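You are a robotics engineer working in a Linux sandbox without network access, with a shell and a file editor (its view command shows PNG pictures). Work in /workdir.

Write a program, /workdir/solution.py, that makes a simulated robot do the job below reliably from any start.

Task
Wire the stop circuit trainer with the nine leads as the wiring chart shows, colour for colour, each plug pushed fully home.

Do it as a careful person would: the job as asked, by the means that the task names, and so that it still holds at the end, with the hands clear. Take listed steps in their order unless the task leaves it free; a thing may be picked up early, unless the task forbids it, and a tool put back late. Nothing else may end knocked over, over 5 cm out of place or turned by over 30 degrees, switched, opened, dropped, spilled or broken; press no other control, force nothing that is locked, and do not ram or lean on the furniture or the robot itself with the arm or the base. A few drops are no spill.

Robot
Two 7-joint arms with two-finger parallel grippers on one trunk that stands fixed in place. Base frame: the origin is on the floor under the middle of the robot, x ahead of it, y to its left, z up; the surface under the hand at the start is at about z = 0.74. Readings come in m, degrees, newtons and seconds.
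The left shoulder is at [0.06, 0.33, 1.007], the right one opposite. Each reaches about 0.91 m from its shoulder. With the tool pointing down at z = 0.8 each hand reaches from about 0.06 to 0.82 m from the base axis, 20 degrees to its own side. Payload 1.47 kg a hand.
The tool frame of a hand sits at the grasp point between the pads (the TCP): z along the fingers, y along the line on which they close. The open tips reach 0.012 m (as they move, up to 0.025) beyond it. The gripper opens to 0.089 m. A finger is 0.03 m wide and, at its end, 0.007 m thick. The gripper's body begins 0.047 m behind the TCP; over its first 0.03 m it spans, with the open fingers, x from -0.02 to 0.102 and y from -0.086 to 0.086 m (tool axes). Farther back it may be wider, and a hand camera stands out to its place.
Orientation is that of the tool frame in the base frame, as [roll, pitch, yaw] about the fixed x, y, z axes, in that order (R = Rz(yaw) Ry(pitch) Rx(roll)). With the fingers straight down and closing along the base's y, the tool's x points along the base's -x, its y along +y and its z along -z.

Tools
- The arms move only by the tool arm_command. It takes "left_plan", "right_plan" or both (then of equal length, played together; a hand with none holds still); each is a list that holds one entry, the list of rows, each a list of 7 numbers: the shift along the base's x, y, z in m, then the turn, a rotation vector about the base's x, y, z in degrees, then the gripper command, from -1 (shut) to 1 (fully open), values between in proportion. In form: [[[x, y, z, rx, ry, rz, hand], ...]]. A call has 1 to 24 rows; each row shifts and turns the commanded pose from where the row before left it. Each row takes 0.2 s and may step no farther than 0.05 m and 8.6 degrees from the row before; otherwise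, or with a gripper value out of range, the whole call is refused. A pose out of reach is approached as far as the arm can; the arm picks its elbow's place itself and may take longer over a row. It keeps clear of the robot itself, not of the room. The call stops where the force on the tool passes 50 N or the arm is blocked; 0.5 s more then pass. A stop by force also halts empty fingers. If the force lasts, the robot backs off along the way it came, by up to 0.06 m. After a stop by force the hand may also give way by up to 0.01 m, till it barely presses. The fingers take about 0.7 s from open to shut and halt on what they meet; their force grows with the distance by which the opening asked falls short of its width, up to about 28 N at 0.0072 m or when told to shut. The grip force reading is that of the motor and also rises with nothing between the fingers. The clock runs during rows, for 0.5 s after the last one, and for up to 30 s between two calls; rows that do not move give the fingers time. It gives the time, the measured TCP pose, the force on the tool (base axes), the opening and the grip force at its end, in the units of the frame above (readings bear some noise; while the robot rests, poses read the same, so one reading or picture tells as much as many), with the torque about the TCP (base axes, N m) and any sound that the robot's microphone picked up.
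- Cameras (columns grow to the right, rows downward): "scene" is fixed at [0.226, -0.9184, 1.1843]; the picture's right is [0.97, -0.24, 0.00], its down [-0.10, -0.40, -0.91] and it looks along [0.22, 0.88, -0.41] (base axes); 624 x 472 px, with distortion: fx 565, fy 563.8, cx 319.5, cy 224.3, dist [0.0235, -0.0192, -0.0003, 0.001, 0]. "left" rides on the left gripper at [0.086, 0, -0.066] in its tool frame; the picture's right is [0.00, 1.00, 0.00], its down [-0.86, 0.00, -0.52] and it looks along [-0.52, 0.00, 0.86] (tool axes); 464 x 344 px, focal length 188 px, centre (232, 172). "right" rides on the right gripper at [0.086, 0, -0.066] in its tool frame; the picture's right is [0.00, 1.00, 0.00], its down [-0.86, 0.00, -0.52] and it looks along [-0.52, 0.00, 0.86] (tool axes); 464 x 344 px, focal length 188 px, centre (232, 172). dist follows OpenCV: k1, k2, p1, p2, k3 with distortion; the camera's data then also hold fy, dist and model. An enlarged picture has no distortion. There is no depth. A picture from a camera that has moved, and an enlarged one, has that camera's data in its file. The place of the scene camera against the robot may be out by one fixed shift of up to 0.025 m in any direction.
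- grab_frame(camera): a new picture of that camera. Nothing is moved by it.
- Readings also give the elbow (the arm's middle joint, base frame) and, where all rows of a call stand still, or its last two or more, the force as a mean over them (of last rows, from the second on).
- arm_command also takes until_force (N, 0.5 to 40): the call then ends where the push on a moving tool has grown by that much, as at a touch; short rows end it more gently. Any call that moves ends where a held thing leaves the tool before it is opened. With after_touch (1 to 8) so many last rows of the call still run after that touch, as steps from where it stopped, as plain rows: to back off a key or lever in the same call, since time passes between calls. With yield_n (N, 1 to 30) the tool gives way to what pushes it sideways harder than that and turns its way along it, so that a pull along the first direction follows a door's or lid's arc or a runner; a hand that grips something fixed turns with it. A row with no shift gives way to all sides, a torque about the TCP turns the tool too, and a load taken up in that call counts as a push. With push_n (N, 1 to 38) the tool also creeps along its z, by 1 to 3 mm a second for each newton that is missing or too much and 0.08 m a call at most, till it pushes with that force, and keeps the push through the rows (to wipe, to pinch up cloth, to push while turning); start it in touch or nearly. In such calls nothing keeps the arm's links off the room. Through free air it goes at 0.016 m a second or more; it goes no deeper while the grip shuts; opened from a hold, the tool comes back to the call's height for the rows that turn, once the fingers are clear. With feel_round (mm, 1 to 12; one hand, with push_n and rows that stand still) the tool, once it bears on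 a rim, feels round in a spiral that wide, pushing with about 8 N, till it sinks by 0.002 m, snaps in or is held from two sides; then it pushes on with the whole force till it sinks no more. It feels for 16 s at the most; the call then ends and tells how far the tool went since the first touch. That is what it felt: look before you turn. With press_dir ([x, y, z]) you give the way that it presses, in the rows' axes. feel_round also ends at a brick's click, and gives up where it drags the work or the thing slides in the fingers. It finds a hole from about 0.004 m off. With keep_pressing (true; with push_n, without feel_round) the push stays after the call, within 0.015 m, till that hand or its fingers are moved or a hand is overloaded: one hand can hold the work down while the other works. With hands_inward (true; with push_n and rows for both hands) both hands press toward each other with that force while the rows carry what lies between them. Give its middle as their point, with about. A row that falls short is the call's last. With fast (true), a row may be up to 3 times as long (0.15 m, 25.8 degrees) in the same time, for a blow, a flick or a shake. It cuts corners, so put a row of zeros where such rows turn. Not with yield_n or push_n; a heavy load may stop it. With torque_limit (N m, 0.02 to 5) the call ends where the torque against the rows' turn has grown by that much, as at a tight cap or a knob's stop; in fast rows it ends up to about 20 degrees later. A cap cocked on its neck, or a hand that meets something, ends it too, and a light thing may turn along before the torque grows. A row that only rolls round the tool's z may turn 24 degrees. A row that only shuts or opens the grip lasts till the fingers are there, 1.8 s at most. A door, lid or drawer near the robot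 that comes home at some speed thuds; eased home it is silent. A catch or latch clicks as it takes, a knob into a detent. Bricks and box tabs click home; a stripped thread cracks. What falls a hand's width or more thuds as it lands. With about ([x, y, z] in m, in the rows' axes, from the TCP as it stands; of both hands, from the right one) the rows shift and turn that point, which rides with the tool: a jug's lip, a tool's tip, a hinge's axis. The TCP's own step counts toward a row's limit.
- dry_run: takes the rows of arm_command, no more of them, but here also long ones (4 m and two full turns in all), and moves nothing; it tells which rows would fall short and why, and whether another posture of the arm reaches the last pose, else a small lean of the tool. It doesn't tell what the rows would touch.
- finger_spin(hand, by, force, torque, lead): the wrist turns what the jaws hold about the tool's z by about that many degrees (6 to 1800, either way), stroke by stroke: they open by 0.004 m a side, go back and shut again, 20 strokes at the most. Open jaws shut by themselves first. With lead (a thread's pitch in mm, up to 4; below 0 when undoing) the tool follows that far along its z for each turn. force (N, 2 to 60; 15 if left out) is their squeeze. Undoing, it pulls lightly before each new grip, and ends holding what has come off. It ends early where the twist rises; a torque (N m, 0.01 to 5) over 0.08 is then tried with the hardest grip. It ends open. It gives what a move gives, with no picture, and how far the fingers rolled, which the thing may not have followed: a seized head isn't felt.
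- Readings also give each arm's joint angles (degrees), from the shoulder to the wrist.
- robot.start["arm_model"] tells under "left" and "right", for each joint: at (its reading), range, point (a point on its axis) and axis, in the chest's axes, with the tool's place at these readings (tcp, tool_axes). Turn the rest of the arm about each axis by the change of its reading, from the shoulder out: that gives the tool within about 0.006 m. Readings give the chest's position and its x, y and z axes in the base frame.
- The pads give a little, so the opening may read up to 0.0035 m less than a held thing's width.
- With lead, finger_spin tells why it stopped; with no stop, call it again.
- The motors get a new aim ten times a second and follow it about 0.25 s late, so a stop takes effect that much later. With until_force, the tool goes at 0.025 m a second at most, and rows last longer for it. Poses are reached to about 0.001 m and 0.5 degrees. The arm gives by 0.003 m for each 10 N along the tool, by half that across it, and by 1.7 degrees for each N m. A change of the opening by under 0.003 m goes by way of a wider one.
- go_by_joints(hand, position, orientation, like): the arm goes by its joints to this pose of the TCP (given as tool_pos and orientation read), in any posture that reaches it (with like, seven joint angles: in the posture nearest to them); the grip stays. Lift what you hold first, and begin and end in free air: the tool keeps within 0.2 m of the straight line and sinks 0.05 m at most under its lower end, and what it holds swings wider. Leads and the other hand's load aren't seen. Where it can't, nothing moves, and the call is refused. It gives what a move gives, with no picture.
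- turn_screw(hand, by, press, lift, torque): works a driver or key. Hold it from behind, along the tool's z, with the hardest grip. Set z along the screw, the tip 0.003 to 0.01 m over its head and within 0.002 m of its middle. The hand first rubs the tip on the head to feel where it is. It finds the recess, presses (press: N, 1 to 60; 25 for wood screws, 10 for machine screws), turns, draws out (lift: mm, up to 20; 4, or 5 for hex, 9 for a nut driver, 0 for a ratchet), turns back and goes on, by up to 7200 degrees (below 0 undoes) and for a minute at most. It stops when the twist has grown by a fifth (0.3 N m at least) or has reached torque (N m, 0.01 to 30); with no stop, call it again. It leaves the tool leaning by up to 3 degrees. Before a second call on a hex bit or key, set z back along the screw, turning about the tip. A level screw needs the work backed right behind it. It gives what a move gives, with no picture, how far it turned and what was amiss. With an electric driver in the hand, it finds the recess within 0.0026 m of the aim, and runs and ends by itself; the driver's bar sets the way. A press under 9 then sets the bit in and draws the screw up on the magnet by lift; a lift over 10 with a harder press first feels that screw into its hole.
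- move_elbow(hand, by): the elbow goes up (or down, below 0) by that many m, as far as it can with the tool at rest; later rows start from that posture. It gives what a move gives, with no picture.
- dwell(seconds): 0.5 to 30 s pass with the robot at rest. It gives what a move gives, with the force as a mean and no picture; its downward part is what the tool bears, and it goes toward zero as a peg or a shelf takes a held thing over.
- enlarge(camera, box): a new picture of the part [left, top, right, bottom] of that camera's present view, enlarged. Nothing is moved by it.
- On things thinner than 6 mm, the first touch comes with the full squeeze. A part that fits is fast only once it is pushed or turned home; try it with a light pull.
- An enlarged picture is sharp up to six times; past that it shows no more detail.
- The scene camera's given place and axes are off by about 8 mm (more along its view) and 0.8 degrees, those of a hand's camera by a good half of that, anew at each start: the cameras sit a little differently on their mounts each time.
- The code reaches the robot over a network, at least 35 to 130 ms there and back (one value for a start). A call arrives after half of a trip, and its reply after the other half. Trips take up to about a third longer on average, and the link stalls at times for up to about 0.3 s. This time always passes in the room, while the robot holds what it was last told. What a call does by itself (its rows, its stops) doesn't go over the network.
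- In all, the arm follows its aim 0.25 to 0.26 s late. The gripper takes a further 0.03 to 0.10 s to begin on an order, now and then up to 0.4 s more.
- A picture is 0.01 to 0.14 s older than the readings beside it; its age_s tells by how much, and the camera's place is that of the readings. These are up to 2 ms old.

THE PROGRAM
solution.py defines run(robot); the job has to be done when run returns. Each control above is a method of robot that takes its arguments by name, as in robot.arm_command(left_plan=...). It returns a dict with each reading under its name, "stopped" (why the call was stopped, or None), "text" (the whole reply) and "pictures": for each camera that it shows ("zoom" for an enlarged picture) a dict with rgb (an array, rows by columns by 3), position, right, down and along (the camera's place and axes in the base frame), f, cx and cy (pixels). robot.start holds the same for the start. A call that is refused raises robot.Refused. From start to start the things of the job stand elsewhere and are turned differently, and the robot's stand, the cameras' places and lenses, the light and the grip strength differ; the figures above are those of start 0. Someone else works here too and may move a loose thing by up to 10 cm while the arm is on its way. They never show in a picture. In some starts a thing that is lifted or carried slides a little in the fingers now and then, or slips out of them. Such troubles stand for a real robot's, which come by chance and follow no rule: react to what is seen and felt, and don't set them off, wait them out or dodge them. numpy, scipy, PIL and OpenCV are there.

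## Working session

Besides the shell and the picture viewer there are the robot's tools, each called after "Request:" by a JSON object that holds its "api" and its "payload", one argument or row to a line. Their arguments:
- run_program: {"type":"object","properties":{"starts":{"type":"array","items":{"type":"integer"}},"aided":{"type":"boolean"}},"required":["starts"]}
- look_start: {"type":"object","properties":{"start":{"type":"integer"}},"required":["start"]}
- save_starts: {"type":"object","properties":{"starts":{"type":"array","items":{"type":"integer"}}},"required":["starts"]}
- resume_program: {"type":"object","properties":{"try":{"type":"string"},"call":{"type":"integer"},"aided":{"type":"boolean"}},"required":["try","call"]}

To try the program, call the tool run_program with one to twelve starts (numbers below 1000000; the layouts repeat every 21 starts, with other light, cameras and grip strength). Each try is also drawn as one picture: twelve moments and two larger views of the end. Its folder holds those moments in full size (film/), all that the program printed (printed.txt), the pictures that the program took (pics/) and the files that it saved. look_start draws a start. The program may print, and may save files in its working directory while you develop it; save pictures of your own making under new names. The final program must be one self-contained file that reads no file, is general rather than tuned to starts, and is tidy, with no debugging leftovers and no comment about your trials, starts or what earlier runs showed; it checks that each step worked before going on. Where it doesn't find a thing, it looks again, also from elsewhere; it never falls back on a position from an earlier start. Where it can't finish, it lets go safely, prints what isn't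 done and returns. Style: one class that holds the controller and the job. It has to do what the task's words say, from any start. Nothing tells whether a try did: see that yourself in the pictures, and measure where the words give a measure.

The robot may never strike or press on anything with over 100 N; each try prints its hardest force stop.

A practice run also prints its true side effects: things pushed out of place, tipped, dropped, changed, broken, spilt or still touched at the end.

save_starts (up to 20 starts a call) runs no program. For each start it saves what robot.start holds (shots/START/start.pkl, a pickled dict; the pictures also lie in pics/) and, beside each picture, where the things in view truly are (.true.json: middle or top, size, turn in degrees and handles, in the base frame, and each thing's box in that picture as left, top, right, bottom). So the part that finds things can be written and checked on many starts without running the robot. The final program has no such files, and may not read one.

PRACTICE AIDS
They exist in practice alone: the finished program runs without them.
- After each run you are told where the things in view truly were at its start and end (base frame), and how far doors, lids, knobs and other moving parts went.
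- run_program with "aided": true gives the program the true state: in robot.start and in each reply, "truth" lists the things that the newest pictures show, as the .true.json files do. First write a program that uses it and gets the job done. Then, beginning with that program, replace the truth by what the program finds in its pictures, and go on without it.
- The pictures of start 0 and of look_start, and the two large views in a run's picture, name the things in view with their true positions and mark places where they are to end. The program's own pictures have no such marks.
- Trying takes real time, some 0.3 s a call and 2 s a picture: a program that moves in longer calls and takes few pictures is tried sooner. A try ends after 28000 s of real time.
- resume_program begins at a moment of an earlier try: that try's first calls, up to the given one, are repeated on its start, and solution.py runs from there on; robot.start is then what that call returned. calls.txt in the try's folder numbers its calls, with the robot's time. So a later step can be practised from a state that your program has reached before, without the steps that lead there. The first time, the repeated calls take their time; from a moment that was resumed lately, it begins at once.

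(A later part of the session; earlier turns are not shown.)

```bash
cd /workdir; awk '{if($2>m)m=$2; l+=$4;n++} END{print "max mem",m,"mean load",l/n}' mem.log; cd runs; for r in 033_*; do echo "$r: steps $(grep -c ===== $r/log.txt) plugOK $(grep -c 'RESULT plug .* True' $r/log.txt) plugF $(grep -c 'RESULT plug .* False' $r/log.txt) cabT $(grep -c 'RESULT cable .* True' $r/log.txt) cabF $(grep -c 'RESULT cable .* False' $r/log.txt) 2ndF $(grep -c 'RESULT second .* False' $r/log.txt) reseat $(grep -c RESEAT $r/log.txt) unp $(grep -c UNPINCH $r/log.txt) sweep $(grep -c '\] sweep' $r/log.txt) noswing $(grep -c 'no swing' $r/log.txt) wall $(grep -c WALL $r/log.txt) leant $(grep -c leant $r/log.txt) refused $(grep -c refused $r/log.txt) thud $(grep -c thud $r/log.txt) pop $(grep -c 'pop' <(grep -v ===== $r/log.txt)) err $(grep -c ERROR $r/log.txt) fin $(grep -c FINISHED $r/log.txt)"; done; grep -h "\] face" 033_*/log.txt | cut -c20-100 | paste - - ; grep -H -E "50 N|leant|blocked" 033_*/log.txt | cut -c5-330
```

```text
max mem 2805 mean load 0.574091
033_start200: steps 32 plugOK 9 plugF 0 cabT 6 cabF 0 2ndF 2 reseat 3 unp 3 sweep 0 noswing 0 wall 0 leant 1 refused 14 thud 1 pop 2 err 0 fin 0
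033_start201: steps 35 plugOK 10 plugF 0 cabT 3 cabF 0 2ndF 3 reseat 4 unp 4 sweep 2 noswing 0 wall 0 leant 0 refused 9 thud 0 pop 5 err 0 fin 1
033_start202: steps 40 plugOK 9 plugF 0 cabT 5 cabF 4 2ndF 4 reseat 1 unp 1 sweep 2 noswing 0 wall 4 leant 0 refused 13 thud 0 pop 1 err 0 fin 0
033_start203: steps 37 plugOK 8 plugF 0 cabT 9 cabF 2 2ndF 6 reseat 6 unp 3 sweep 2 noswing 0 wall 0 leant 0 refused 1 thud 0 pop 7 err 0 fin 0
033_start204: steps 37 plugOK 9 plugF 1 cabT 7 cabF 0 2ndF 3 reseat 3 unp 5 sweep 2 noswing 0 wall 0 leant 0 refused 4 thud 0 pop 2 err 0 fin 1
033_start205: steps 34 plugOK 9 plugF 0 cabT 3 cabF 1 2ndF 5 reseat 5 unp 4 sweep 2 noswing 0 wall 0 leant 0 refused 23 thud 1 pop 5 err 0 fin 0
033_start206: steps 31 plugOK 9 plugF 0 cabT 2 cabF 1 2ndF 7 reseat 6 unp 1 sweep 0 noswing 0 wall 0 leant 0 refused 6 thud 0 pop 6 err 0 fin 1
033_start207: steps 31 plugOK 9 plugF 0 cabT 5 cabF 1 2ndF 5 reseat 4 unp 0 sweep 0 noswing 0 wall 0 leant 0 refused 0 thud 2 pop 4 err 0 fin 1
033_start208: steps 35 plugOK 9 plugF 0 cabT 10 cabF 0 2ndF 4 reseat 4 unp 1 sweep 0 noswing 0 wall 0 leant 0 refused 8 thud 1 pop 4 err 0 fin 0
033_start209: steps 35 plugOK 4 plugF 6 cabT 5 cabF 2 2ndF 14 reseat 8 unp 1 sweep 8 noswing 0 wall 0 leant 0 refused 4 thud 4 pop 8 err 0 fin 0
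 face left [-0.0003 -0.0005 -0.0005]	 face right [-0.0009 -0.0011 -0.0011]
 face left [-0.0005 -0.0003 -0.0005]	 face right [-0.001  -0.001  -0.0011]
 face left [-0.0009 -0.0011 -0.001 ]	 face right [-0.0009 -0.0011 -0.0011]
 face left [-0.0008 -0.0006 -0.0005]	 face right [-0.0007 -0.001  -0.0009]
 face left [-0.0006 -0.0005 -0.0004]	 face right [-0.0001 -0.     -0.    ]
 face left [-0.0006 -0.0005 -0.0006]	 face right [-0.0005 -0.0003 -0.0003]
 face left [-0.001 -0.001 -0.001]	 face right [-0.0009 -0.0009 -0.0008]
 face left [-0.0004 -0.0005 -0.0003]	 face right [-0.0006 -0.0004 -0.0005]
 face left [-0.0006 -0.0006 -0.0007]	 face right [-0.0001 -0.0002 -0.0002]
 face left [-0.0026 -0.0025 -0.0024]	 face right [-0.0009 -0.0009 -0.0009]
start200/log.txt:[ 902 1540.9   118]   cmd left 14 {'until_force': 28} [ -0.04    -0.0009   0.0903 -64.8742  -0.2      0.2   ] w 0.0 F [0.1 0.6 0.4]  ['heard: snap', 'stopped in row 7 (left hand): the force on the tool passed its limit at 50 N (the readings are from after the stop); the commanded pose is now the measured one
start200/log.txt:[ 918 1559.2   120]   cmd left 4  [ -0.0467   0.4323   0.2225  -7.5742  22.8    -13.8   ] w 0.0889 F [ 0.3 -0.4  0.2]  ['the left forearm leant on something, up to 33 N', 'stopped in row 1 (left hand): the arm was blocked (forearm on something outside); the commanded pose is now the measured one']
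start201/log.txt:[ 576  995.2    84]   cmd left 14 {'until_force': 28} [-0.0786  0.0885  0.0903 66.9086 -0.2     0.4   ] w 0.0003 F [ 0.8 -0.1  0.7]  ['heard: snap', 'stopped in row 9 (left hand): the force on the tool passed its limit at 50 N (the readings are from after the stop); the commanded pose is now the measured one
start205/log.txt:[2673 4162.6   323]   cmd right 13 {'until_force': 28} [-0.1159 -0.1688  0.0929 20.9873  0.6    -0.2   ] w 0.0001 F [-1.1 -1.6  5.2]  ['stopped in row 9 (right hand): the force on the tool passed its limit at 50 N (the readings are from after the stop); the commanded pose is now the measured one']
start206/log.txt:[1424 2399.9   192]   cmd right 14 {'until_force': 28} [ -0.0394   0.0912   0.0899 -15.0513  -0.1     -0.1   ] w 0.0 F [-0.9 -0.2  0.3]  ['heard: snap', 'stopped in row 9 (right hand): the force on the tool passed its limit at 50 N (the readings are from after the stop); the commanded pose is now the measure
start207/log.txt:[2134 3694.4   261]   cmd right 14 {'until_force': 19} [ -0.1188  -0.1694   0.0905 -30.0831  -0.2      0.2   ] w 0.0 F [-0.2  1.2  0.8]  ['heard: snap', 'stopped in row 7 (right hand): the force on the tool passed its limit at 50 N (the readings are from after the stop); the commanded pose is now the measure
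start208/log.txt:[ 264  422.0    44]   cmd left 14 {'until_force': 28} [  -0.119    -0.0008    0.0901 -106.9035    0.1      -0.1   ] w 0.0001 F [-0.3  0.2 -0.3]  ['heard: snap', 'stopped in row 8 (left hand): the force on the tool passed its limit at 50 N (the readings are from after the stop); the commanded pose is now the 
start208/log.txt:[2599 4331.1   337]   cmd right 13 {'until_force': 19} [-0.1128  0.0914  0.0904 55.8965  0.8    -0.1   ] w 0.0001 F [-1.8 -1.   2.7]  ['stopped in row 11 (right hand): the force on the tool passed its limit at 50 N (the readings are from after the stop); the commanded pose is now the measured one']
start209/log.txt:[1656 2834.8   340]   cmd right 14 {'until_force': 19} [-0.1192 -0.1695  0.0903 15.2183 -0.1    -0.2   ] w 0.0001 F [-0.3  0.4 -0.1]  ['heard: snap', 'stopped in row 7 (right hand): the force on the tool passed its limit at 50 N (the readings are from after the stop); the commanded pose is now the measured o
```

```bash
cd /workdir; ls; wc -l dev/*.py; ls runs | tail -15
```

```text
dev
mem.log
pics
runs
shots
solution.py
start0
   555 dev/core.py
    44 dev/dbg.py
    31 dev/ex.py
     9 dev/geo.py
   924 dev/job.py
    27 dev/kin.py
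    11 dev/mont.py
    11 dev/mosaic.py
    35 dev/rig.py
   505 dev/see.py
     9 dev/show.py
     6 dev/t_a.py
    28 dev/t_b.py
    14 dev/t_c.py
    20 dev/t_d.py
    12 dev/t_e.py
     8 dev/t_f.py
    10 dev/t_g.py
    18 dev/t_h.py
    18 dev/t_i.py
     8 dev/t_j.py
     9 dev/t_k.py
    22 dev/t_l.py
    10 dev/t_m.py
    15 dev/t_n.py
    13 dev/t_o.py
     7 dev/t_p.py
    12 dev/t_q.py
    10 dev/t_r.py
     7 dev/t_s.py
    10 dev/t_t.py
    18 dev/t_u.py
    16 dev/t_v.py
    13 dev/t_w.py
     8 dev/t_x.py
     5 dev/t_y.py
    29 dev/vis.py
  2507 total
028_start112
029_start109
030_start109
031_start109
032_start109
033_start200
033_start201
033_start202
033_start203
033_start204
033_start205
033_start206
033_start207
033_start208
033_start209
```

```bash
cd /workdir; cat dev/core.py
```

```text
import cv2
import numpy as np
from scipy import linalg, ndimage, optimize
from scipy.spatial.transform import Rotation

cv2.setNumThreads(1)


class Core:
    HANDS = ("left", "right")
    SOCKETS = {
        "A": (0, 90), "C": (-40, 90), "B": (-80, 90), "D": (-120, 90),
        "E": (0, 0), "F": (-40, 0), "G": (-80, 0), "H": (-120, 0),
        "V+": (0, -85), "V-": (-40, -85), "IN": (-80, -85), "OUT": (-120, -85),
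        "J": (0, -170), "M": (-40, -170), "P": (-120, -170),
        "K": (0, -225), "N": (-40, -225), "R": (-120, -225)}
    FACE = 0.0347
    RING = 0.00825
    WALL = 0.55
    EYE = np.array([0.0862, 0.0, -0.0658])
    EYE_AXES = np.array([[0, 1, 0], [-0.8558, 0, -0.5173], [-0.5173, 0, 0.8558]])
    SPAN, TIPS = 0.089, 0.0255

    def __init__(self, robot):
        self.robot = robot
        self.reading = robot.start
        self.model = robot.start["arm_model"]
        self.chest = np.array(robot.start["chest position"]), np.array(robot.start["chest axes"]).T
        self.sockets = {n: np.array([x / 1000, y / 1000, self.FACE]) for n, (x, y) in self.SOCKETS.items()}
        self.mount = {h: np.zeros(9) for h in self.HANDS}
        self.bias = {h: np.zeros(3) for h in self.HANDS}
        self.opening = {h: self.SPAN for h in self.HANDS}
        self.aim = {h: self.measured(h) for h in self.HANDS}
        self.wall, self.working, self.pops, self.touches = np.inf, None, 0, {}
        self.set_frame([0.0, 0.0, 0.74, 0.0])

    def note(self, *words):
        pass

    # ------------------------------------------------------------ frames and poses

    @staticmethod
    def unit(v):
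        v = np.asarray(v, float)
        return v / (np.linalg.norm(v, axis=-1, keepdims=True) + 1e-12)

    @staticmethod
    def heading(yaw):
        return np.stack([np.cos(np.radians(yaw)), np.sin(np.radians(yaw)), np.zeros_like(yaw, float)], -1)

    @staticmethod
    def bearing(v):
        v = np.asarray(v)
        return np.degrees(np.arctan2(v[..., 1], v[..., 0]))

    @staticmethod
    def wrap(angle):
        return (angle + 180) % 360 - 180

    @staticmethod
    def corners(x, y, z):
        return np.array(np.meshgrid(x, y, z)).reshape(3, -1).T

    @staticmethod
    def axes(pose):
        """Tool axes of a pose (x, y, z, yaw of the camera's side, its lift, roll)."""
        angles = np.asarray(pose, float)[..., 3:] * [1, -1, 1] + [0, 0, 180]
        return Rotation.from_euler("ZYX", angles, degrees=True).as_matrix()

    def set_frame(self, frame):
        """Work in the bench's frame: on the table under socket E, x toward the chart."""
        self.frame = np.array(frame, float)
        self.origin, self.turn = self.frame[:3], Rotation.from_euler("z", frame[3]).as_matrix()
        place, turn = self.turn.T @ (self.chest[0] - self.origin), self.turn.T @ self.chest[1]
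        self.arms = {}
        for hand, m in self.model.items():
            axis = self.unit(m["axis"]) @ turn.T
            skew = np.array([np.cross(np.eye(3), a) for a in axis])
            self.arms[hand] = dict(
                at=np.radians(m["at"]), range=np.radians(m["range"]), point=np.array(m["point"]) @ turn.T + place,
                axis=axis, skew=skew, skew2=skew @ skew, tcp=turn @ m["tcp"] + place,
                tool=turn @ np.array(m["tool_axes"]).T)

    def measured(self, hand):
        turn = Rotation.from_euler("xyz", self.reading[hand + "_orientation"], degrees=True)
        return np.array(self.reading[hand + "_tool_pos"], float), turn.as_matrix()

    def to_pose(self, hand, place, turn):
        yaw, tilt, roll = Rotation.from_matrix(self.turn.T @ turn).as_euler("ZYX", degrees=True)
        return np.r_[self.turn.T @ (place + self.bias[hand] - self.origin), yaw, -tilt, self.wrap(roll - 180)]

    def pose(self, hand):
        return self.to_pose(hand, *self.measured(hand))

    def aimed(self, hand):
        return self.to_pose(hand, *self.aim[hand])

    def joints(self, hand):
        return np.radians(self.reading[hand + "_joint angles"])

    def width(self, hand):
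        return self.reading[hand + "_grip_width"]

    def force(self, hand):
        return self.turn.T @ self.reading[hand + "_wrist_force"]

    def other(self, hand):
        return self.HANDS[1 - self.HANDS.index(hand)]

    # ------------------------------------------------------------ kinematics

    def forward(self, hand, q):
        arm, n = self.arms[hand], len(q)
        turn, shift = np.broadcast_to(np.eye(3), (n, 3, 3)), np.zeros((n, 3))
        points, axes = np.empty((n, 7, 3)), np.empty((n, 7, 3))
        d = (q - arm["at"])[..., None, None]
        steps = np.eye(3) + np.sin(d) * arm["skew"] + (1 - np.cos(d)) * arm["skew2"]
        for j in range(7):
            points[:, j], axes[:, j] = turn @ arm["point"][j] + shift, turn @ arm["axis"][j]
            turn = turn @ steps[:, j]
            shift = points[:, j] - turn @ arm["point"][j]
        return turn @ arm["tcp"] + shift, turn @ arm["tool"], points, axes

    def inverse(self, hand, place, turn, q, rounds, weight=np.ones(7)):
        """Least-motion steps toward the poses, as the arm's own controller takes them."""
        low, high = self.arms[hand]["range"].T
        for k in range(rounds + 1):
            p, r, points, axes = self.forward(hand, q)
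            miss = np.hstack([place - p, np.cross(r, turn, axis=1).sum(2) / 2])
            if k == rounds:
                return q, np.linalg.norm(miss, axis=1) + (3 - (r * turn).sum((1, 2)) > 0.5)
            jac = np.concatenate([np.cross(axes, p[:, None] - points), axes], 2) * weight[:, None]
            step = weight * (jac @ np.linalg.solve(jac.swapaxes(1, 2) @ jac + 1e-4 * np.eye(6), miss[..., None]))[..., 0]
            q = np.clip(q + step / np.maximum(1, np.abs(step).max(1, keepdims=True) / 0.4), low, high)

    def balls(self, hand, q):
        """The arm and the gripper's body as balls: centres (n, m, 3) and radii."""
        tcp, tool, p, a = self.forward(hand, q)
        side = a[:, 3] * 0.06 * np.sign(np.cross(p[:, 3] - p[:, 1], p[:, 5] - p[:, 3]) * a[:, 3]).sum(1, keepdims=True).clip(-1, 1)
        mix = lambda i, j, t: p[:, i] * (1 - t) + p[:, j] * t
        parts = [(mix(1, 3, 0.5), 0.065), (p[:, 3], 0.06), (p[:, 3] + side, 0.06), (p[:, 3] - side, 0.05),
                 (mix(3, 5, 0.33), 0.085), (mix(3, 5, 0.66), 0.07), (p[:, 5], 0.085), (p[:, 6], 0.055)]
        parts += [(tcp + tool @ c, r) for c, r in (
            ((0, 0, -0.12), 0.05), ((0, 0.03, -0.07), 0.03), ((0, -0.03, -0.07), 0.03), ((0.088, 0, -0.075), 0.026))]
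        return np.stack([c for c, _ in parts], 1), np.array([r for _, r in parts])

    def room_gap(self, points):
        """Distance of points from the table, the wall and the chart."""
        x, y, z = np.moveaxis(points, -1, 0)
        return np.minimum(np.minimum(z, self.wall - y), self.chart_gap(points))

    def chart_gap(self, points):
        if not np.isfinite(self.wall):
            return np.full(points.shape[:-1], np.inf)
        return (0.30 - points[..., 0]) * 0.9 + points[..., 2] * 0.42

    def strain(self, hand, q, beside=True):
        """How awkward postures are; 1 and more is not to be used."""
        low, high = self.arms[hand]["range"].T
        centres, radii = self.balls(hand, q)
        gap = (self.room_gap(centres) - radii).min(1)
        for owner, first, size in ((hand, 7, 0.092), (self.other(hand), 0, 0.115 + 0.1 * centres[..., 2].clip(0, 0.3))):
            offset = centres - self.arms[owner]["point"][0]
            column = np.hypot(np.linalg.norm(offset[..., :2], axis=2), offset[..., 2].clip(0)) - radii - size
            gap = np.minimum(gap, column[:, first:].min(1))
        if beside:
            theirs, sizes = self.balls(self.other(hand), self.joints(self.other(hand))[None])
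            apart = np.linalg.norm(centres[:, :, None] - theirs[0], axis=3) - radii[:, None] - sizes
            gap = np.minimum(gap, apart.min((1, 2)) - 0.02)
        slack = np.degrees(np.minimum(q - low, high - q))
        worst = np.stack([(0.035 - gap) / 0.03, (45 - slack[:, [0, 1, 2, 4, 6]].min(1)) / 30,
                          (20 - slack[:, 3]) / 25, (22 - np.degrees(q[:, 5])) / 14, (55 - np.degrees(q[:, 3])) / 20])
        return worst.max(0).clip(0)

    def walk(self, hand, q, paths):
        """The postures that paths (n, k, 6) lead through from postures q, and by how much they fall short."""
        for a, b in zip(paths.swapaxes(0, 1)[:-1], paths.swapaxes(0, 1)[1:]):
            n = int(np.ceil(max(np.abs(b - a)[:, :3].max() / 0.06, np.abs(b - a)[:, 3:].max() / 15, 1)))
            for k in range(1, n + 1):
                pose = a + (b - a) * k / n
                q, miss = self.inverse(hand, pose[:, :3], self.axes(pose), q, 3)
                yield q, miss

    def follow(self, hand, q, paths, beside=True):
        """Play paths from postures q; gives the last postures and the worst strain."""
        worst = np.zeros(len(paths))
        for q, miss in self.walk(hand, q, paths):
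            worst = np.maximum(worst, self.strain(hand, q, beside) + 9 * (miss > 0.004))
        return q, worst

    def meets_wall(self, hand, path):
        """Whether the arm would come against the wall on a path."""
        now = self.joints(hand)[None]
        centres, radii = self.balls(hand, np.vstack([now, *(q for q, _ in self.walk(hand, now, path[None]))]))
        gaps = (self.wall - centres[..., 1] - radii).min(1)
        return gaps.min() < min(0, gaps[0] - 0.005)

    def plan(self, hand, paths, beside=True):
        """For each path (n, k, 6) the posture to begin it in that is least awkward all along, and its strain."""
        arm, swings = self.arms[hand], np.radians([0, -25, 25, -55, 55])
        many, swing = np.repeat(paths, len(swings), 0), np.tile(swings, len(paths))
        first = many[:, 0]
        q = np.zeros((len(many), 7)) + np.radians([0, 5, 0, 120, 0, 55, 0])
        q[:, 0] = (np.radians(self.bearing(first[:, :3] - arm["point"][0])) + self.frame[3]) * arm["axis"][0, 2]
        _, tool, _, axes = self.forward(hand, q)
        q[:, 6] = np.radians(self.wrap(first[:, 3] - self.bearing(tool[:, :, 0])) * np.sign(axes[:, 6, 2])).clip(-2.8, 2.8)
        q[:, 0], q[:, 2] = q[:, 0] - swing, swing
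        q, miss = self.inverse(hand, first[:, :3], self.axes(first), q, 14, np.array([1.0, 1, 0, 1, 1, 1, 1]))
        strain = np.maximum(self.strain(hand, q, beside) + 9 * (miss > 0.002), self.follow(hand, q, many, beside)[1])
        best = (strain + 0.15 * np.abs(swing)).reshape(len(paths), -1).argmin(1) + len(swings) * np.arange(len(paths))
        return q[best], strain[best]

    def postures(self, hand, poses, beside=True):
        return self.plan(hand, np.array(poses, float).reshape(-1, 1, 6), beside)

    def unwound(self, hand, poses):
        """The present aim and the poses, each with its yaw taken the short way from the one before."""
        path = np.vstack([self.aimed(hand), np.reshape(poses, (-1, 6))])
        path[:, 3] = np.unwrap(path[:, 3], period=360)
        return path

    def foresee(self, hand, poses):
        """The posture in which straight moves through the poses would end, and whether they are safe."""
        now = self.joints(hand)[None]
        (q,), (strain,) = self.follow(hand, now, self.unwound(hand, poses)[None])
        return q, strain < max(1, self.strain(hand, now)[0] + 0.1)

    # ------------------------------------------------------------ motion

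    def command(self, hand, rows, **options):
        """Play rows, and keep track of the pose that the arm now aims for; false if they were cut short."""
        self.reading = self.robot.arm_command(**{hand + "_plan": [rows]}, **options)
        self.pops += "pop" in self.reading["text"]
        (place, turn), (now, turned) = self.aim[hand], self.measured(hand)
        places = np.cumsum([place] + [row[:3] for row in rows], 0)
        if self.reading["stopped"] or "out of reach" in self.reading["text"]:
            line = np.linspace(places[:-1], places[1:], 30).reshape(-1, 3)
            nearest = line[np.linalg.norm(line - now, axis=1).argmin()]
            self.aim[hand] = nearest if "row's line" in self.reading["text"] else now, turned
            return False
        for row in rows:
            turn = Rotation.from_rotvec(row[3:6], degrees=True).as_matrix() @ turn
        trust = 0.15 * (not any(rows[-1][:6]) and np.linalg.norm(self.force(hand)) < 2.5)
        turn = Rotation.from_rotvec(trust * Rotation.from_matrix(turned @ turn.T).as_rotvec()).as_matrix() @ turn
        self.aim[hand] = places[-1] + trust * (now - places[-1]), turn
        return True

    def move(self, hand, poses=(), opening=None, step=0.045, turn=8.0, rest=0, **options):
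        """Straight moves through the poses; false if they were cut short."""
        if opening is not None:
            self.opening[hand] = opening
        grip = float(np.clip(2 * self.opening[hand] / self.SPAN - 1, -1, 1))
        path, rows = self.unwound(hand, poses), []
        if np.ptp(path[:, :3], axis=0).max() > 0.04 and self.meets_wall(hand, path):
            self.note("WALL", path[[0, -1]])
            return False
        for last, pose in zip(path, path[1:]):
            n = int(np.ceil(max(np.linalg.norm((pose - last)[:3]) / step, np.linalg.norm((pose - last)[3:]) / turn, 1)))
            turns = Rotation.from_matrix(self.turn @ self.axes(np.linspace(last, pose, n + 1)))
            for spin in (turns[1:] * turns[:-1].inv()).as_rotvec(degrees=True):
                scale = min(1.0, 8.55 / (np.linalg.norm(spin) + 1e-9))
                rows.append([*(self.turn @ (pose - last)[:3] / n).tolist(), *(spin * scale).tolist(), grip])
        rows += [[0.0] * 6 + [grip]] * (rest or not rows)
        return all(self.command(hand, rows[k:k + 24], **options) for k in range(0, len(rows), 24))

    def rise(self, hand, by, **options):
        return abs(by) < 1e-4 or self.move(hand, self.aimed(hand) + [0, 0, by, 0, 0, 0], **options)

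    def feel_top(self, hand, top):
        """How far above the pose top the shut fingers meet something; -1 if they meet nothing."""
        free = self.move(hand, top - [0, 0, 0.005, 0, 0, 0], step=0.002, until_force=2)
        return -1 if free else self.pose(hand)[2] - top[2]

    def travel(self, hand, poses, **options):
        """A move that is checked against the arm's limits and the room first."""
        return self.foresee(hand, poses)[1] and self.move(hand, poses, **options)

    def jump(self, hand, q):
        """Go by the joints to a posture."""
        (place,), (turn,), _, _ = self.forward(hand, q[None])
        place, turn = self.turn @ place + self.origin - self.bias[hand], self.turn @ turn
        try:
            self.reading = self.robot.go_by_joints(
                hand=hand, position=place.tolist(), like=np.degrees(q).tolist(),
                orientation=Rotation.from_matrix(turn).as_euler("xyz", degrees=True).tolist())
        except self.robot.Refused as refusal:
            self.note("jump refused", refusal, np.degrees([self.joints(hand), q]).round())
< truncated lines 288-304 >
...train[0] + 0.1):
                if all(self.jump(hand, stop) for stop in stops[1:]):
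                    return True
                if self.reading["stopped"] or np.abs(self.joints(hand) - stops[0]).max() > 0.1:
                    break
        return False

    def roundabout(self, hand, q):
        """Go to an easy posture on the way to another."""
        (place,), (turn,), _, _ = self.forward(hand, (self.joints(hand) + q)[None] / 2)
        shoulder = self.arms[hand]["point"][0]
        ways = self.heading(self.bearing(place - shoulder) + np.array([0, -20, 20, -40, 40]))
        vias, strain = self.postures(hand, [np.r_[(shoulder + 0.42 * way)[:2], 0.32, self.bearing(turn[:, 0]), 0, 0] for way in ways])
        self.note("roundabout", strain)
        return strain.min() < 1 and self.glide(hand, vias[np.argmin(strain.clip(0.5))], 0.15)

    def reach(self, hand, pose, q=None, sag=0.12, step=0.045):
        """Bring the hand through free air to a pose, in a good posture."""
        if q is None:
            (q,), (strain,) = self.postures(hand, pose)
            if strain >= 1:
                return False
        end, safe = self.foresee(hand, pose)
        if not safe or np.abs(end - q).max() > 0.3:
            if not self.glide(hand, q, sag) and sag > 0.1 and self.roundabout(hand, q):
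                self.glide(hand, q, sag)
        return self.travel(hand, pose, step=step, rest=1)

    # ------------------------------------------------------------ cameras

    def eye_pose(self, eye, yaw, tilt):
        """The pose that puts the camera at eye."""
        pose = np.array([0, 0, 0, yaw, tilt, 0], float)
        pose[:3] = eye - self.axes(pose) @ self.EYE
        return pose

    def camera(self, view):
        """Place and axes (rows: right, down, along) of a view's camera, as calibrated."""
        axes, mount = np.array([view["right"], view["down"], view["along"]]), self.mount[view["hand"]]
        place = view["position"] + mount[:3] @ axes + mount[6:]
        return self.turn.T @ (place - self.origin), Rotation.from_rotvec(mount[3:6]).as_matrix() @ axes @ self.turn

    def matrix(self, view):
        place, axes = self.camera(view)
        lens = np.array([[view["f"], 0, view["cx"] - 0.5], [0, view["f"], view["cy"] - 0.5], [0, 0, 1]])
        return lens @ np.c_[axes, -axes @ place]

    def project(self, view, points):
        m = self.matrix(view)
        p = np.asarray(points) @ m[:, :3].T + m[:, 3]
        return p[..., :2] / np.maximum(p[..., 2:], 1e-3)

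    def picture(self, hand, box):
        """An enlarged picture of a part of the hand camera's view."""
        view = dict(self.robot.enlarge(camera=hand, box=[int(round(b)) for b in box])["pictures"]["zoom"])
        view.update(hand=hand, tool=self.measured(hand), width=self.width(hand))
        return view

    def look(self, hand, point, span):
        """A picture about span wide of what lies round the point."""
        lens, pose = self.lens[hand], self.pose(hand)
        seen = self.EYE_AXES @ ((point - pose[:3]) @ self.axes(pose) - self.EYE) - self.mount[hand][:3]
        size = 2 * np.array([lens["cx"], lens["cy"]])
        half = size / 2 * np.clip(lens["f"] * span / seen[2] / size[0], 1 / 6, 1)
        middle = np.clip(size / 2 + lens["f"] * seen[:2] / seen[2], half, size - half)
        return self.picture(hand, np.r_[middle - half, middle + half])

    def flatten(self, view, image, z, corner, shape, pitch):
        """What the view shows of a level plane; rows run along x and columns along y."""
        plane = np.array([[0, pitch, corner[0]], [pitch, 0, corner[1]], [0, 0, z], [0, 0, 1]])
        return cv2.warpPerspective(image, self.matrix(view) @ plane, (shape[1], shape[0]),
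                                   flags=cv2.INTER_LINEAR | cv2.WARP_INVERSE_MAP)

    @staticmethod
    def sample(image, pixels):
        flat = pixels.reshape(-1, 2)
        values = ndimage.map_coordinates(image, [flat[:, 1], flat[:, 0]], output=np.float32, order=1, cval=np.nan)
        return values.reshape(pixels.shape[:-1])

    # ------------------------------------------------------------ the trainer

    def find_trainer(self, views):
        """Match the pattern of sockets to the dark rings in the views, and set the frame by it."""
        pitch, corner, shape = 0.002, np.array([0.1, -0.7]), (330, 700)
        offsets = np.array(list(self.sockets.values()))[:, :2]
        radius = np.hypot(*np.mgrid[-8:9, -8:9]) * pitch
        inner, outer = (np.exp(-((radius - r) / 0.0015) ** 2) for r in (0.005, 0.0115))
        rings = np.zeros(shape, np.float32)
        for view in views:
            grey = self.flatten(view, view["rgb"][..., 1].astype(np.float32), self.FACE, corner, shape, pitch)
            dark, light = (cv2.filter2D(grey, -1, k / k.sum()) for k in (inner, outer))
            dullest = cv2.erode(cv2.blur(grey, (2, 2)), (np.abs(radius - 0.012) < 0.001).astype(np.uint8))
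            rings = np.maximum(rings, np.clip((light - dark) / (light + 20), 0, 0.4) * (dullest > 0.3 * light))
        rings = cv2.GaussianBlur(cv2.dilate(rings, np.ones((3, 3))), (0, 0), 1)
        padded, best = np.pad(rings, 150), (0,)
        for yaw in np.radians(np.arange(-40, 40.1, 1.25)):
            cells = np.round(offsets @ [[np.cos(yaw), np.sin(yaw)], [-np.sin(yaw), np.cos(yaw)]] / pitch).astype(int) + 150
            score = sum(padded[i:i + shape[0], j:j + shape[1]] for i, j in cells) / len(cells)
            if score.max() > best[0]:
                best = score.max(), corner + pitch * np.array(np.unravel_index(score.argmax(), shape)), yaw
        self.note("trainer", best)
        if best[0] < 0.2:
            return False
        self.set_frame([*best[1], self.origin[2], best[2]])
        return True

    def ring(self, view, centre, search):
        """The pixel at the middle of the socket's ring that lies near centre, or None."""
        grey = view["rgb"][..., 1]
        spokes = self.heading(np.arange(0, 360, 11.25))
        if search:
            grid = np.mgrid[-search:search:21j, -search:search:21j, 0:1].reshape(3, -1).T + centre
            dark, light = (self.sample(grey, self.project(view, grid[:, None] + r * spokes[::2]))
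                           for r in (self.RING - 0.002, self.RING + 0.0015))
            centre = grid[np.argmax(np.nan_to_num(np.sort(light - dark, 1)[:, :12].mean(1)))]
        radii = self.RING + np.linspace(-0.0024, 0.0018, 29)
        for _ in range(2):
            profile = self.sample(grey, self.project(view, centre + spokes[:, None] * radii[:, None]))
            if np.isnan(profile).any():
                return None
            dark, light = np.median(profile[:, 0]), np.median(profile[:, -1])
            clean = (profile[:, -1] > 0.8 * light) & (profile[:, 0] < dark + 0.25 * (light - dark))
            if clean.sum() < 24 or dark > 0.6 * light:
                return None
            edge = radii[-1] - np.trapezoid(((profile - dark) / (light - dark)).clip(0, 1), radii)
            fit = np.linalg.lstsq(np.c_[spokes[:, :2], np.ones(len(spokes))][clean], edge[clean], rcond=None)[0]
            centre = centre + [fit[0], fit[1], 0]
        return self.project(view, centre)

    def calibrate(self, views, search):
        """Fit the cameras' mounts and the bench's frame to the sockets that the views show."""
        places = np.array(list(self.sockets.values()))
        found = [[(p, self.ring(v, p, search)) for p in places] for v in views]
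        found = [(v, np.array([p for p, u in f if u is not None]), np.array([u for _, u in f if u is not None]))
                 for v, f in zip(views, found) if sum(u is not None for _, u in f) >= 3]
        frame, shift = self.frame.copy(), {}
        for hand in self.HANDS:
            shifts = [v["position"] - v["tool"][1] @ self.EYE - v["tool"][0] for v in views if v["hand"] == hand]
            shift[hand] = np.mean(shifts or [np.zeros(3)], 0)

        def misses(x):
            self.mount = dict(zip(self.HANDS, x[:18].reshape(2, 9)))
            self.origin, self.turn = frame[:3] + x[18:21], Rotation.from_euler("z", frame[3] + x[21]).as_matrix()
            seen = [(self.project(v, p) - u).ravel() * np.linalg.norm(p[0] - self.camera(v)[0]) / v["f"] for v, p, u in found]
            felt = [10 * (z + shift[h][2] + self.mount[h][8] - self.origin[2] - self.FACE - self.TIPS) for h, z in self.touches.items()]
            return np.concatenate(seen + [felt, x[:18] * np.tile([0.03] * 3 + [0.015] * 3 + [0.1] * 3, 2)]) * 1000

        fit = optimize.least_squares(misses, np.r_[self.mount["left"], self.mount["right"], np.zeros(4)],
                                     loss="soft_l1", f_scale=0.2, x_scale=0.01)
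        error = np.median(np.abs(misses(fit.x)[:-18])) if found else np.inf
        self.set_frame(frame + fit.x[18:])
        self.bias = {hand: self.mount[hand][6:] + shift[hand] for hand in self.HANDS}
        self.note("calibrated", [len(p) for _, p, _ in found], error, self.frame, self.mount, self.bias)
        return error < 0.4, [v for v, _, _ in found]

    def feel_face(self, hand):
        """Note at what height the shut fingers meet the panel; the lowest of some places, as a cable may lie on one."""
        heights = []
        for x, y in ((-0.1, 0.035), (-0.03, -0.042), (-0.1, -0.118)):
            top = np.array([x, y, self.FACE + self.TIPS, 0, 0, 0])
            if self.reach(hand, top + [0, 0, 0.07, 0, 0, 0]):
                self.move(hand, opening=0.0)
                if self.move(hand, top + [0, 0, 0.012, 0, 0, 0], until_force=3) and -1 < self.feel_top(hand, top) < 0.005:
                    heights.append(self.measured(hand)[0][2])
                self.move(hand, top + [0, 0, 0.07, 0, 0, 0])
        self.move(hand, opening=self.SPAN)
        self.note("face", hand, np.array(heights) + self.bias[hand][2] - self.origin[2] - self.FACE - self.TIPS)
        if heights:
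            self.touches[hand] = np.mean([z for z in heights if z < min(heights) + 0.0006])

    def folding(self, hand):
        """The pose ahead of the shoulder from which the arm is folded back over it, and the folded pose."""
        shoulder, inward = self.arms[hand]["point"][0], -1 if hand == "left" else 1
        return np.array([np.r_[shoulder + [0.38, 0.05 * inward, 0.05], 0, 5, 0], np.r_[shoulder + [0.08, 0.01 * inward, 0.36], 0, 42, 0]])

    def park(self, hand):
        """Fold the arm back, out of the other's way; by rows, as going by the joints may swing the elbow wide there."""
        ready, folded = self.folding(hand)
        if np.linalg.norm((self.pose(hand) - folded)[:3]) > 0.05:
            self.rise(hand, max(0, 0.15 - self.pose(hand)[2]), until_force=8)
            if self.reach(hand, ready, self.plan(hand, np.array([[ready, folded]]), False)[0][0]):
                self.travel(hand, folded)

    def engage(self, hand):
        """Make room for this hand's work, and unfold its arm."""
        if self.working != hand:
            self.park(self.other(hand))
            self.working = hand
        ready, folded = self.folding(hand)
        if np.linalg.norm((self.pose(hand) - folded)[:3]) < 0.05:
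            self.travel(hand, ready)

    def viewpoints(self, hand, centre, span):
        """Poses from which the hand's camera sees a place from four sides, with their postures, and how far from ideal they are."""
        height = np.clip(0.16 + 0.32 * span, 0.22, 0.33)
        inward = self.unit((self.arms[hand]["point"][0] - centre) * [1, 1, 0])
        shifts, yaws = self.corners((0, 0.05, 0.1, -0.05, -0.1), (0, 70, -70) if span < 0.3 else (0,), (0,)).T[:2]
        poses = []
        for side in self.heading(np.array([90, 0, -90, 180])):
            for shift, yaw in zip(shifts, yaws):
                offset = 0.42 * height * side + shift * inward
                tilt = 12 - np.degrees(np.arctan2(offset @ self.heading(yaw), height))
                poses.append(self.eye_pose(centre + offset + [0, 0, height], yaw, tilt))
        q, strain = self.postures(hand, np.array(poses), False)
        unfit = (strain >= 1) | (q[:, 3] > np.radians(163)) & (np.abs(q[:, 2]) > 0.5)
        costs = (strain.clip(0.6) / 10 - 0.06 + 9 * unfit).reshape(4, -1) + np.abs(shifts) + 0.03 * (yaws != 0)
        best = costs.argmin(1) + len(shifts) * np.arange(4)
        return [(poses[k], q[k]) for k in best if not unfit[k]], costs.min(1).clip(0, 0.25).sum()

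    def inspect(self, centre, span, favourite):
        """Pictures of a place from several sides, by the favourite hand unless the other sees it much better."""
        options = {hand: self.viewpoints(hand, centre, span) for hand in self.HANDS}
        hand = min(self.HANDS, key=lambda h: options[h][1] + 0.16 * (h != favourite))
        self.engage(hand)
        if self.opening[hand] < self.SPAN:
            self.move(hand, opening=self.SPAN)
        stops, views = options[hand][0], []
        first = int(np.argmin([np.abs(pose - self.pose(hand))[:3].sum() for pose, _ in stops] or [0]))
        for pose, q in stops[first:] + stops[:first]:
            if self.reach(hand, pose, q):
                views.append(self.look(hand, centre, span))
        return views

    def set_up(self):
        """Find the trainer, then calibrate both hand cameras on its sockets; gives the pictures taken."""
        self.lens = {h: self.robot.start["pictures"][h] for h in self.HANDS}
        views = [dict(self.lens[h], hand=h) for h in self.HANDS]
        for y in (None, self.pose("right")[1], -0.4, -0.15):
            if y is not None and self.reach("right", self.eye_pose([0.36, y, 0.42], 0, 22)):
                views.append(self.picture("right", (0, 0, 464, 344)))
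            if self.find_trainer(views):
                break
        else:
            return []
        self.wall, views = self.WALL, []
        middle = np.array([-0.06, -0.07, self.FACE])
        for hand, side in zip(self.HANDS, (0.1, -0.2)):
            self.engage(hand)
            towards = self.bearing(middle - self.arms[hand]["point"][0])
            for yaw, tilt, far in ((-110, -18, 0.27), (-55, 25, 0.22), (55, 5, 0.2), (110, -18, 0.27)):
                pose = np.array([0, 0, 0, towards + yaw, tilt, 0])
                sight = self.axes(pose) @ [-0.3, 0, 0.954]
                pose = self.eye_pose(middle - far * sight, pose[3], tilt)
                if pose[2] > 0.09 and self.reach(hand, pose):
                    views.append(self.look(hand, middle, 0.36))
            for x, y, z, tilt in ((-0.12, 0.12, 0.2, 10), (0.04, 0.0, 0.2, 10), (-0.12, -0.12, 0.2, 10), (-0.2, 0.0, 0.3, 10)):
                if self.reach(hand, self.eye_pose(middle + [x + 0.06, y + side / 2 + 0.035, z], 0, tilt)):
                    views.append(self.look(hand, middle, 0.36))
            if self.calibrate(views, 0.012)[0]:
                self.feel_face(hand)
        good, views = self.calibrate(views, 0.003)
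        return views if good else []
```

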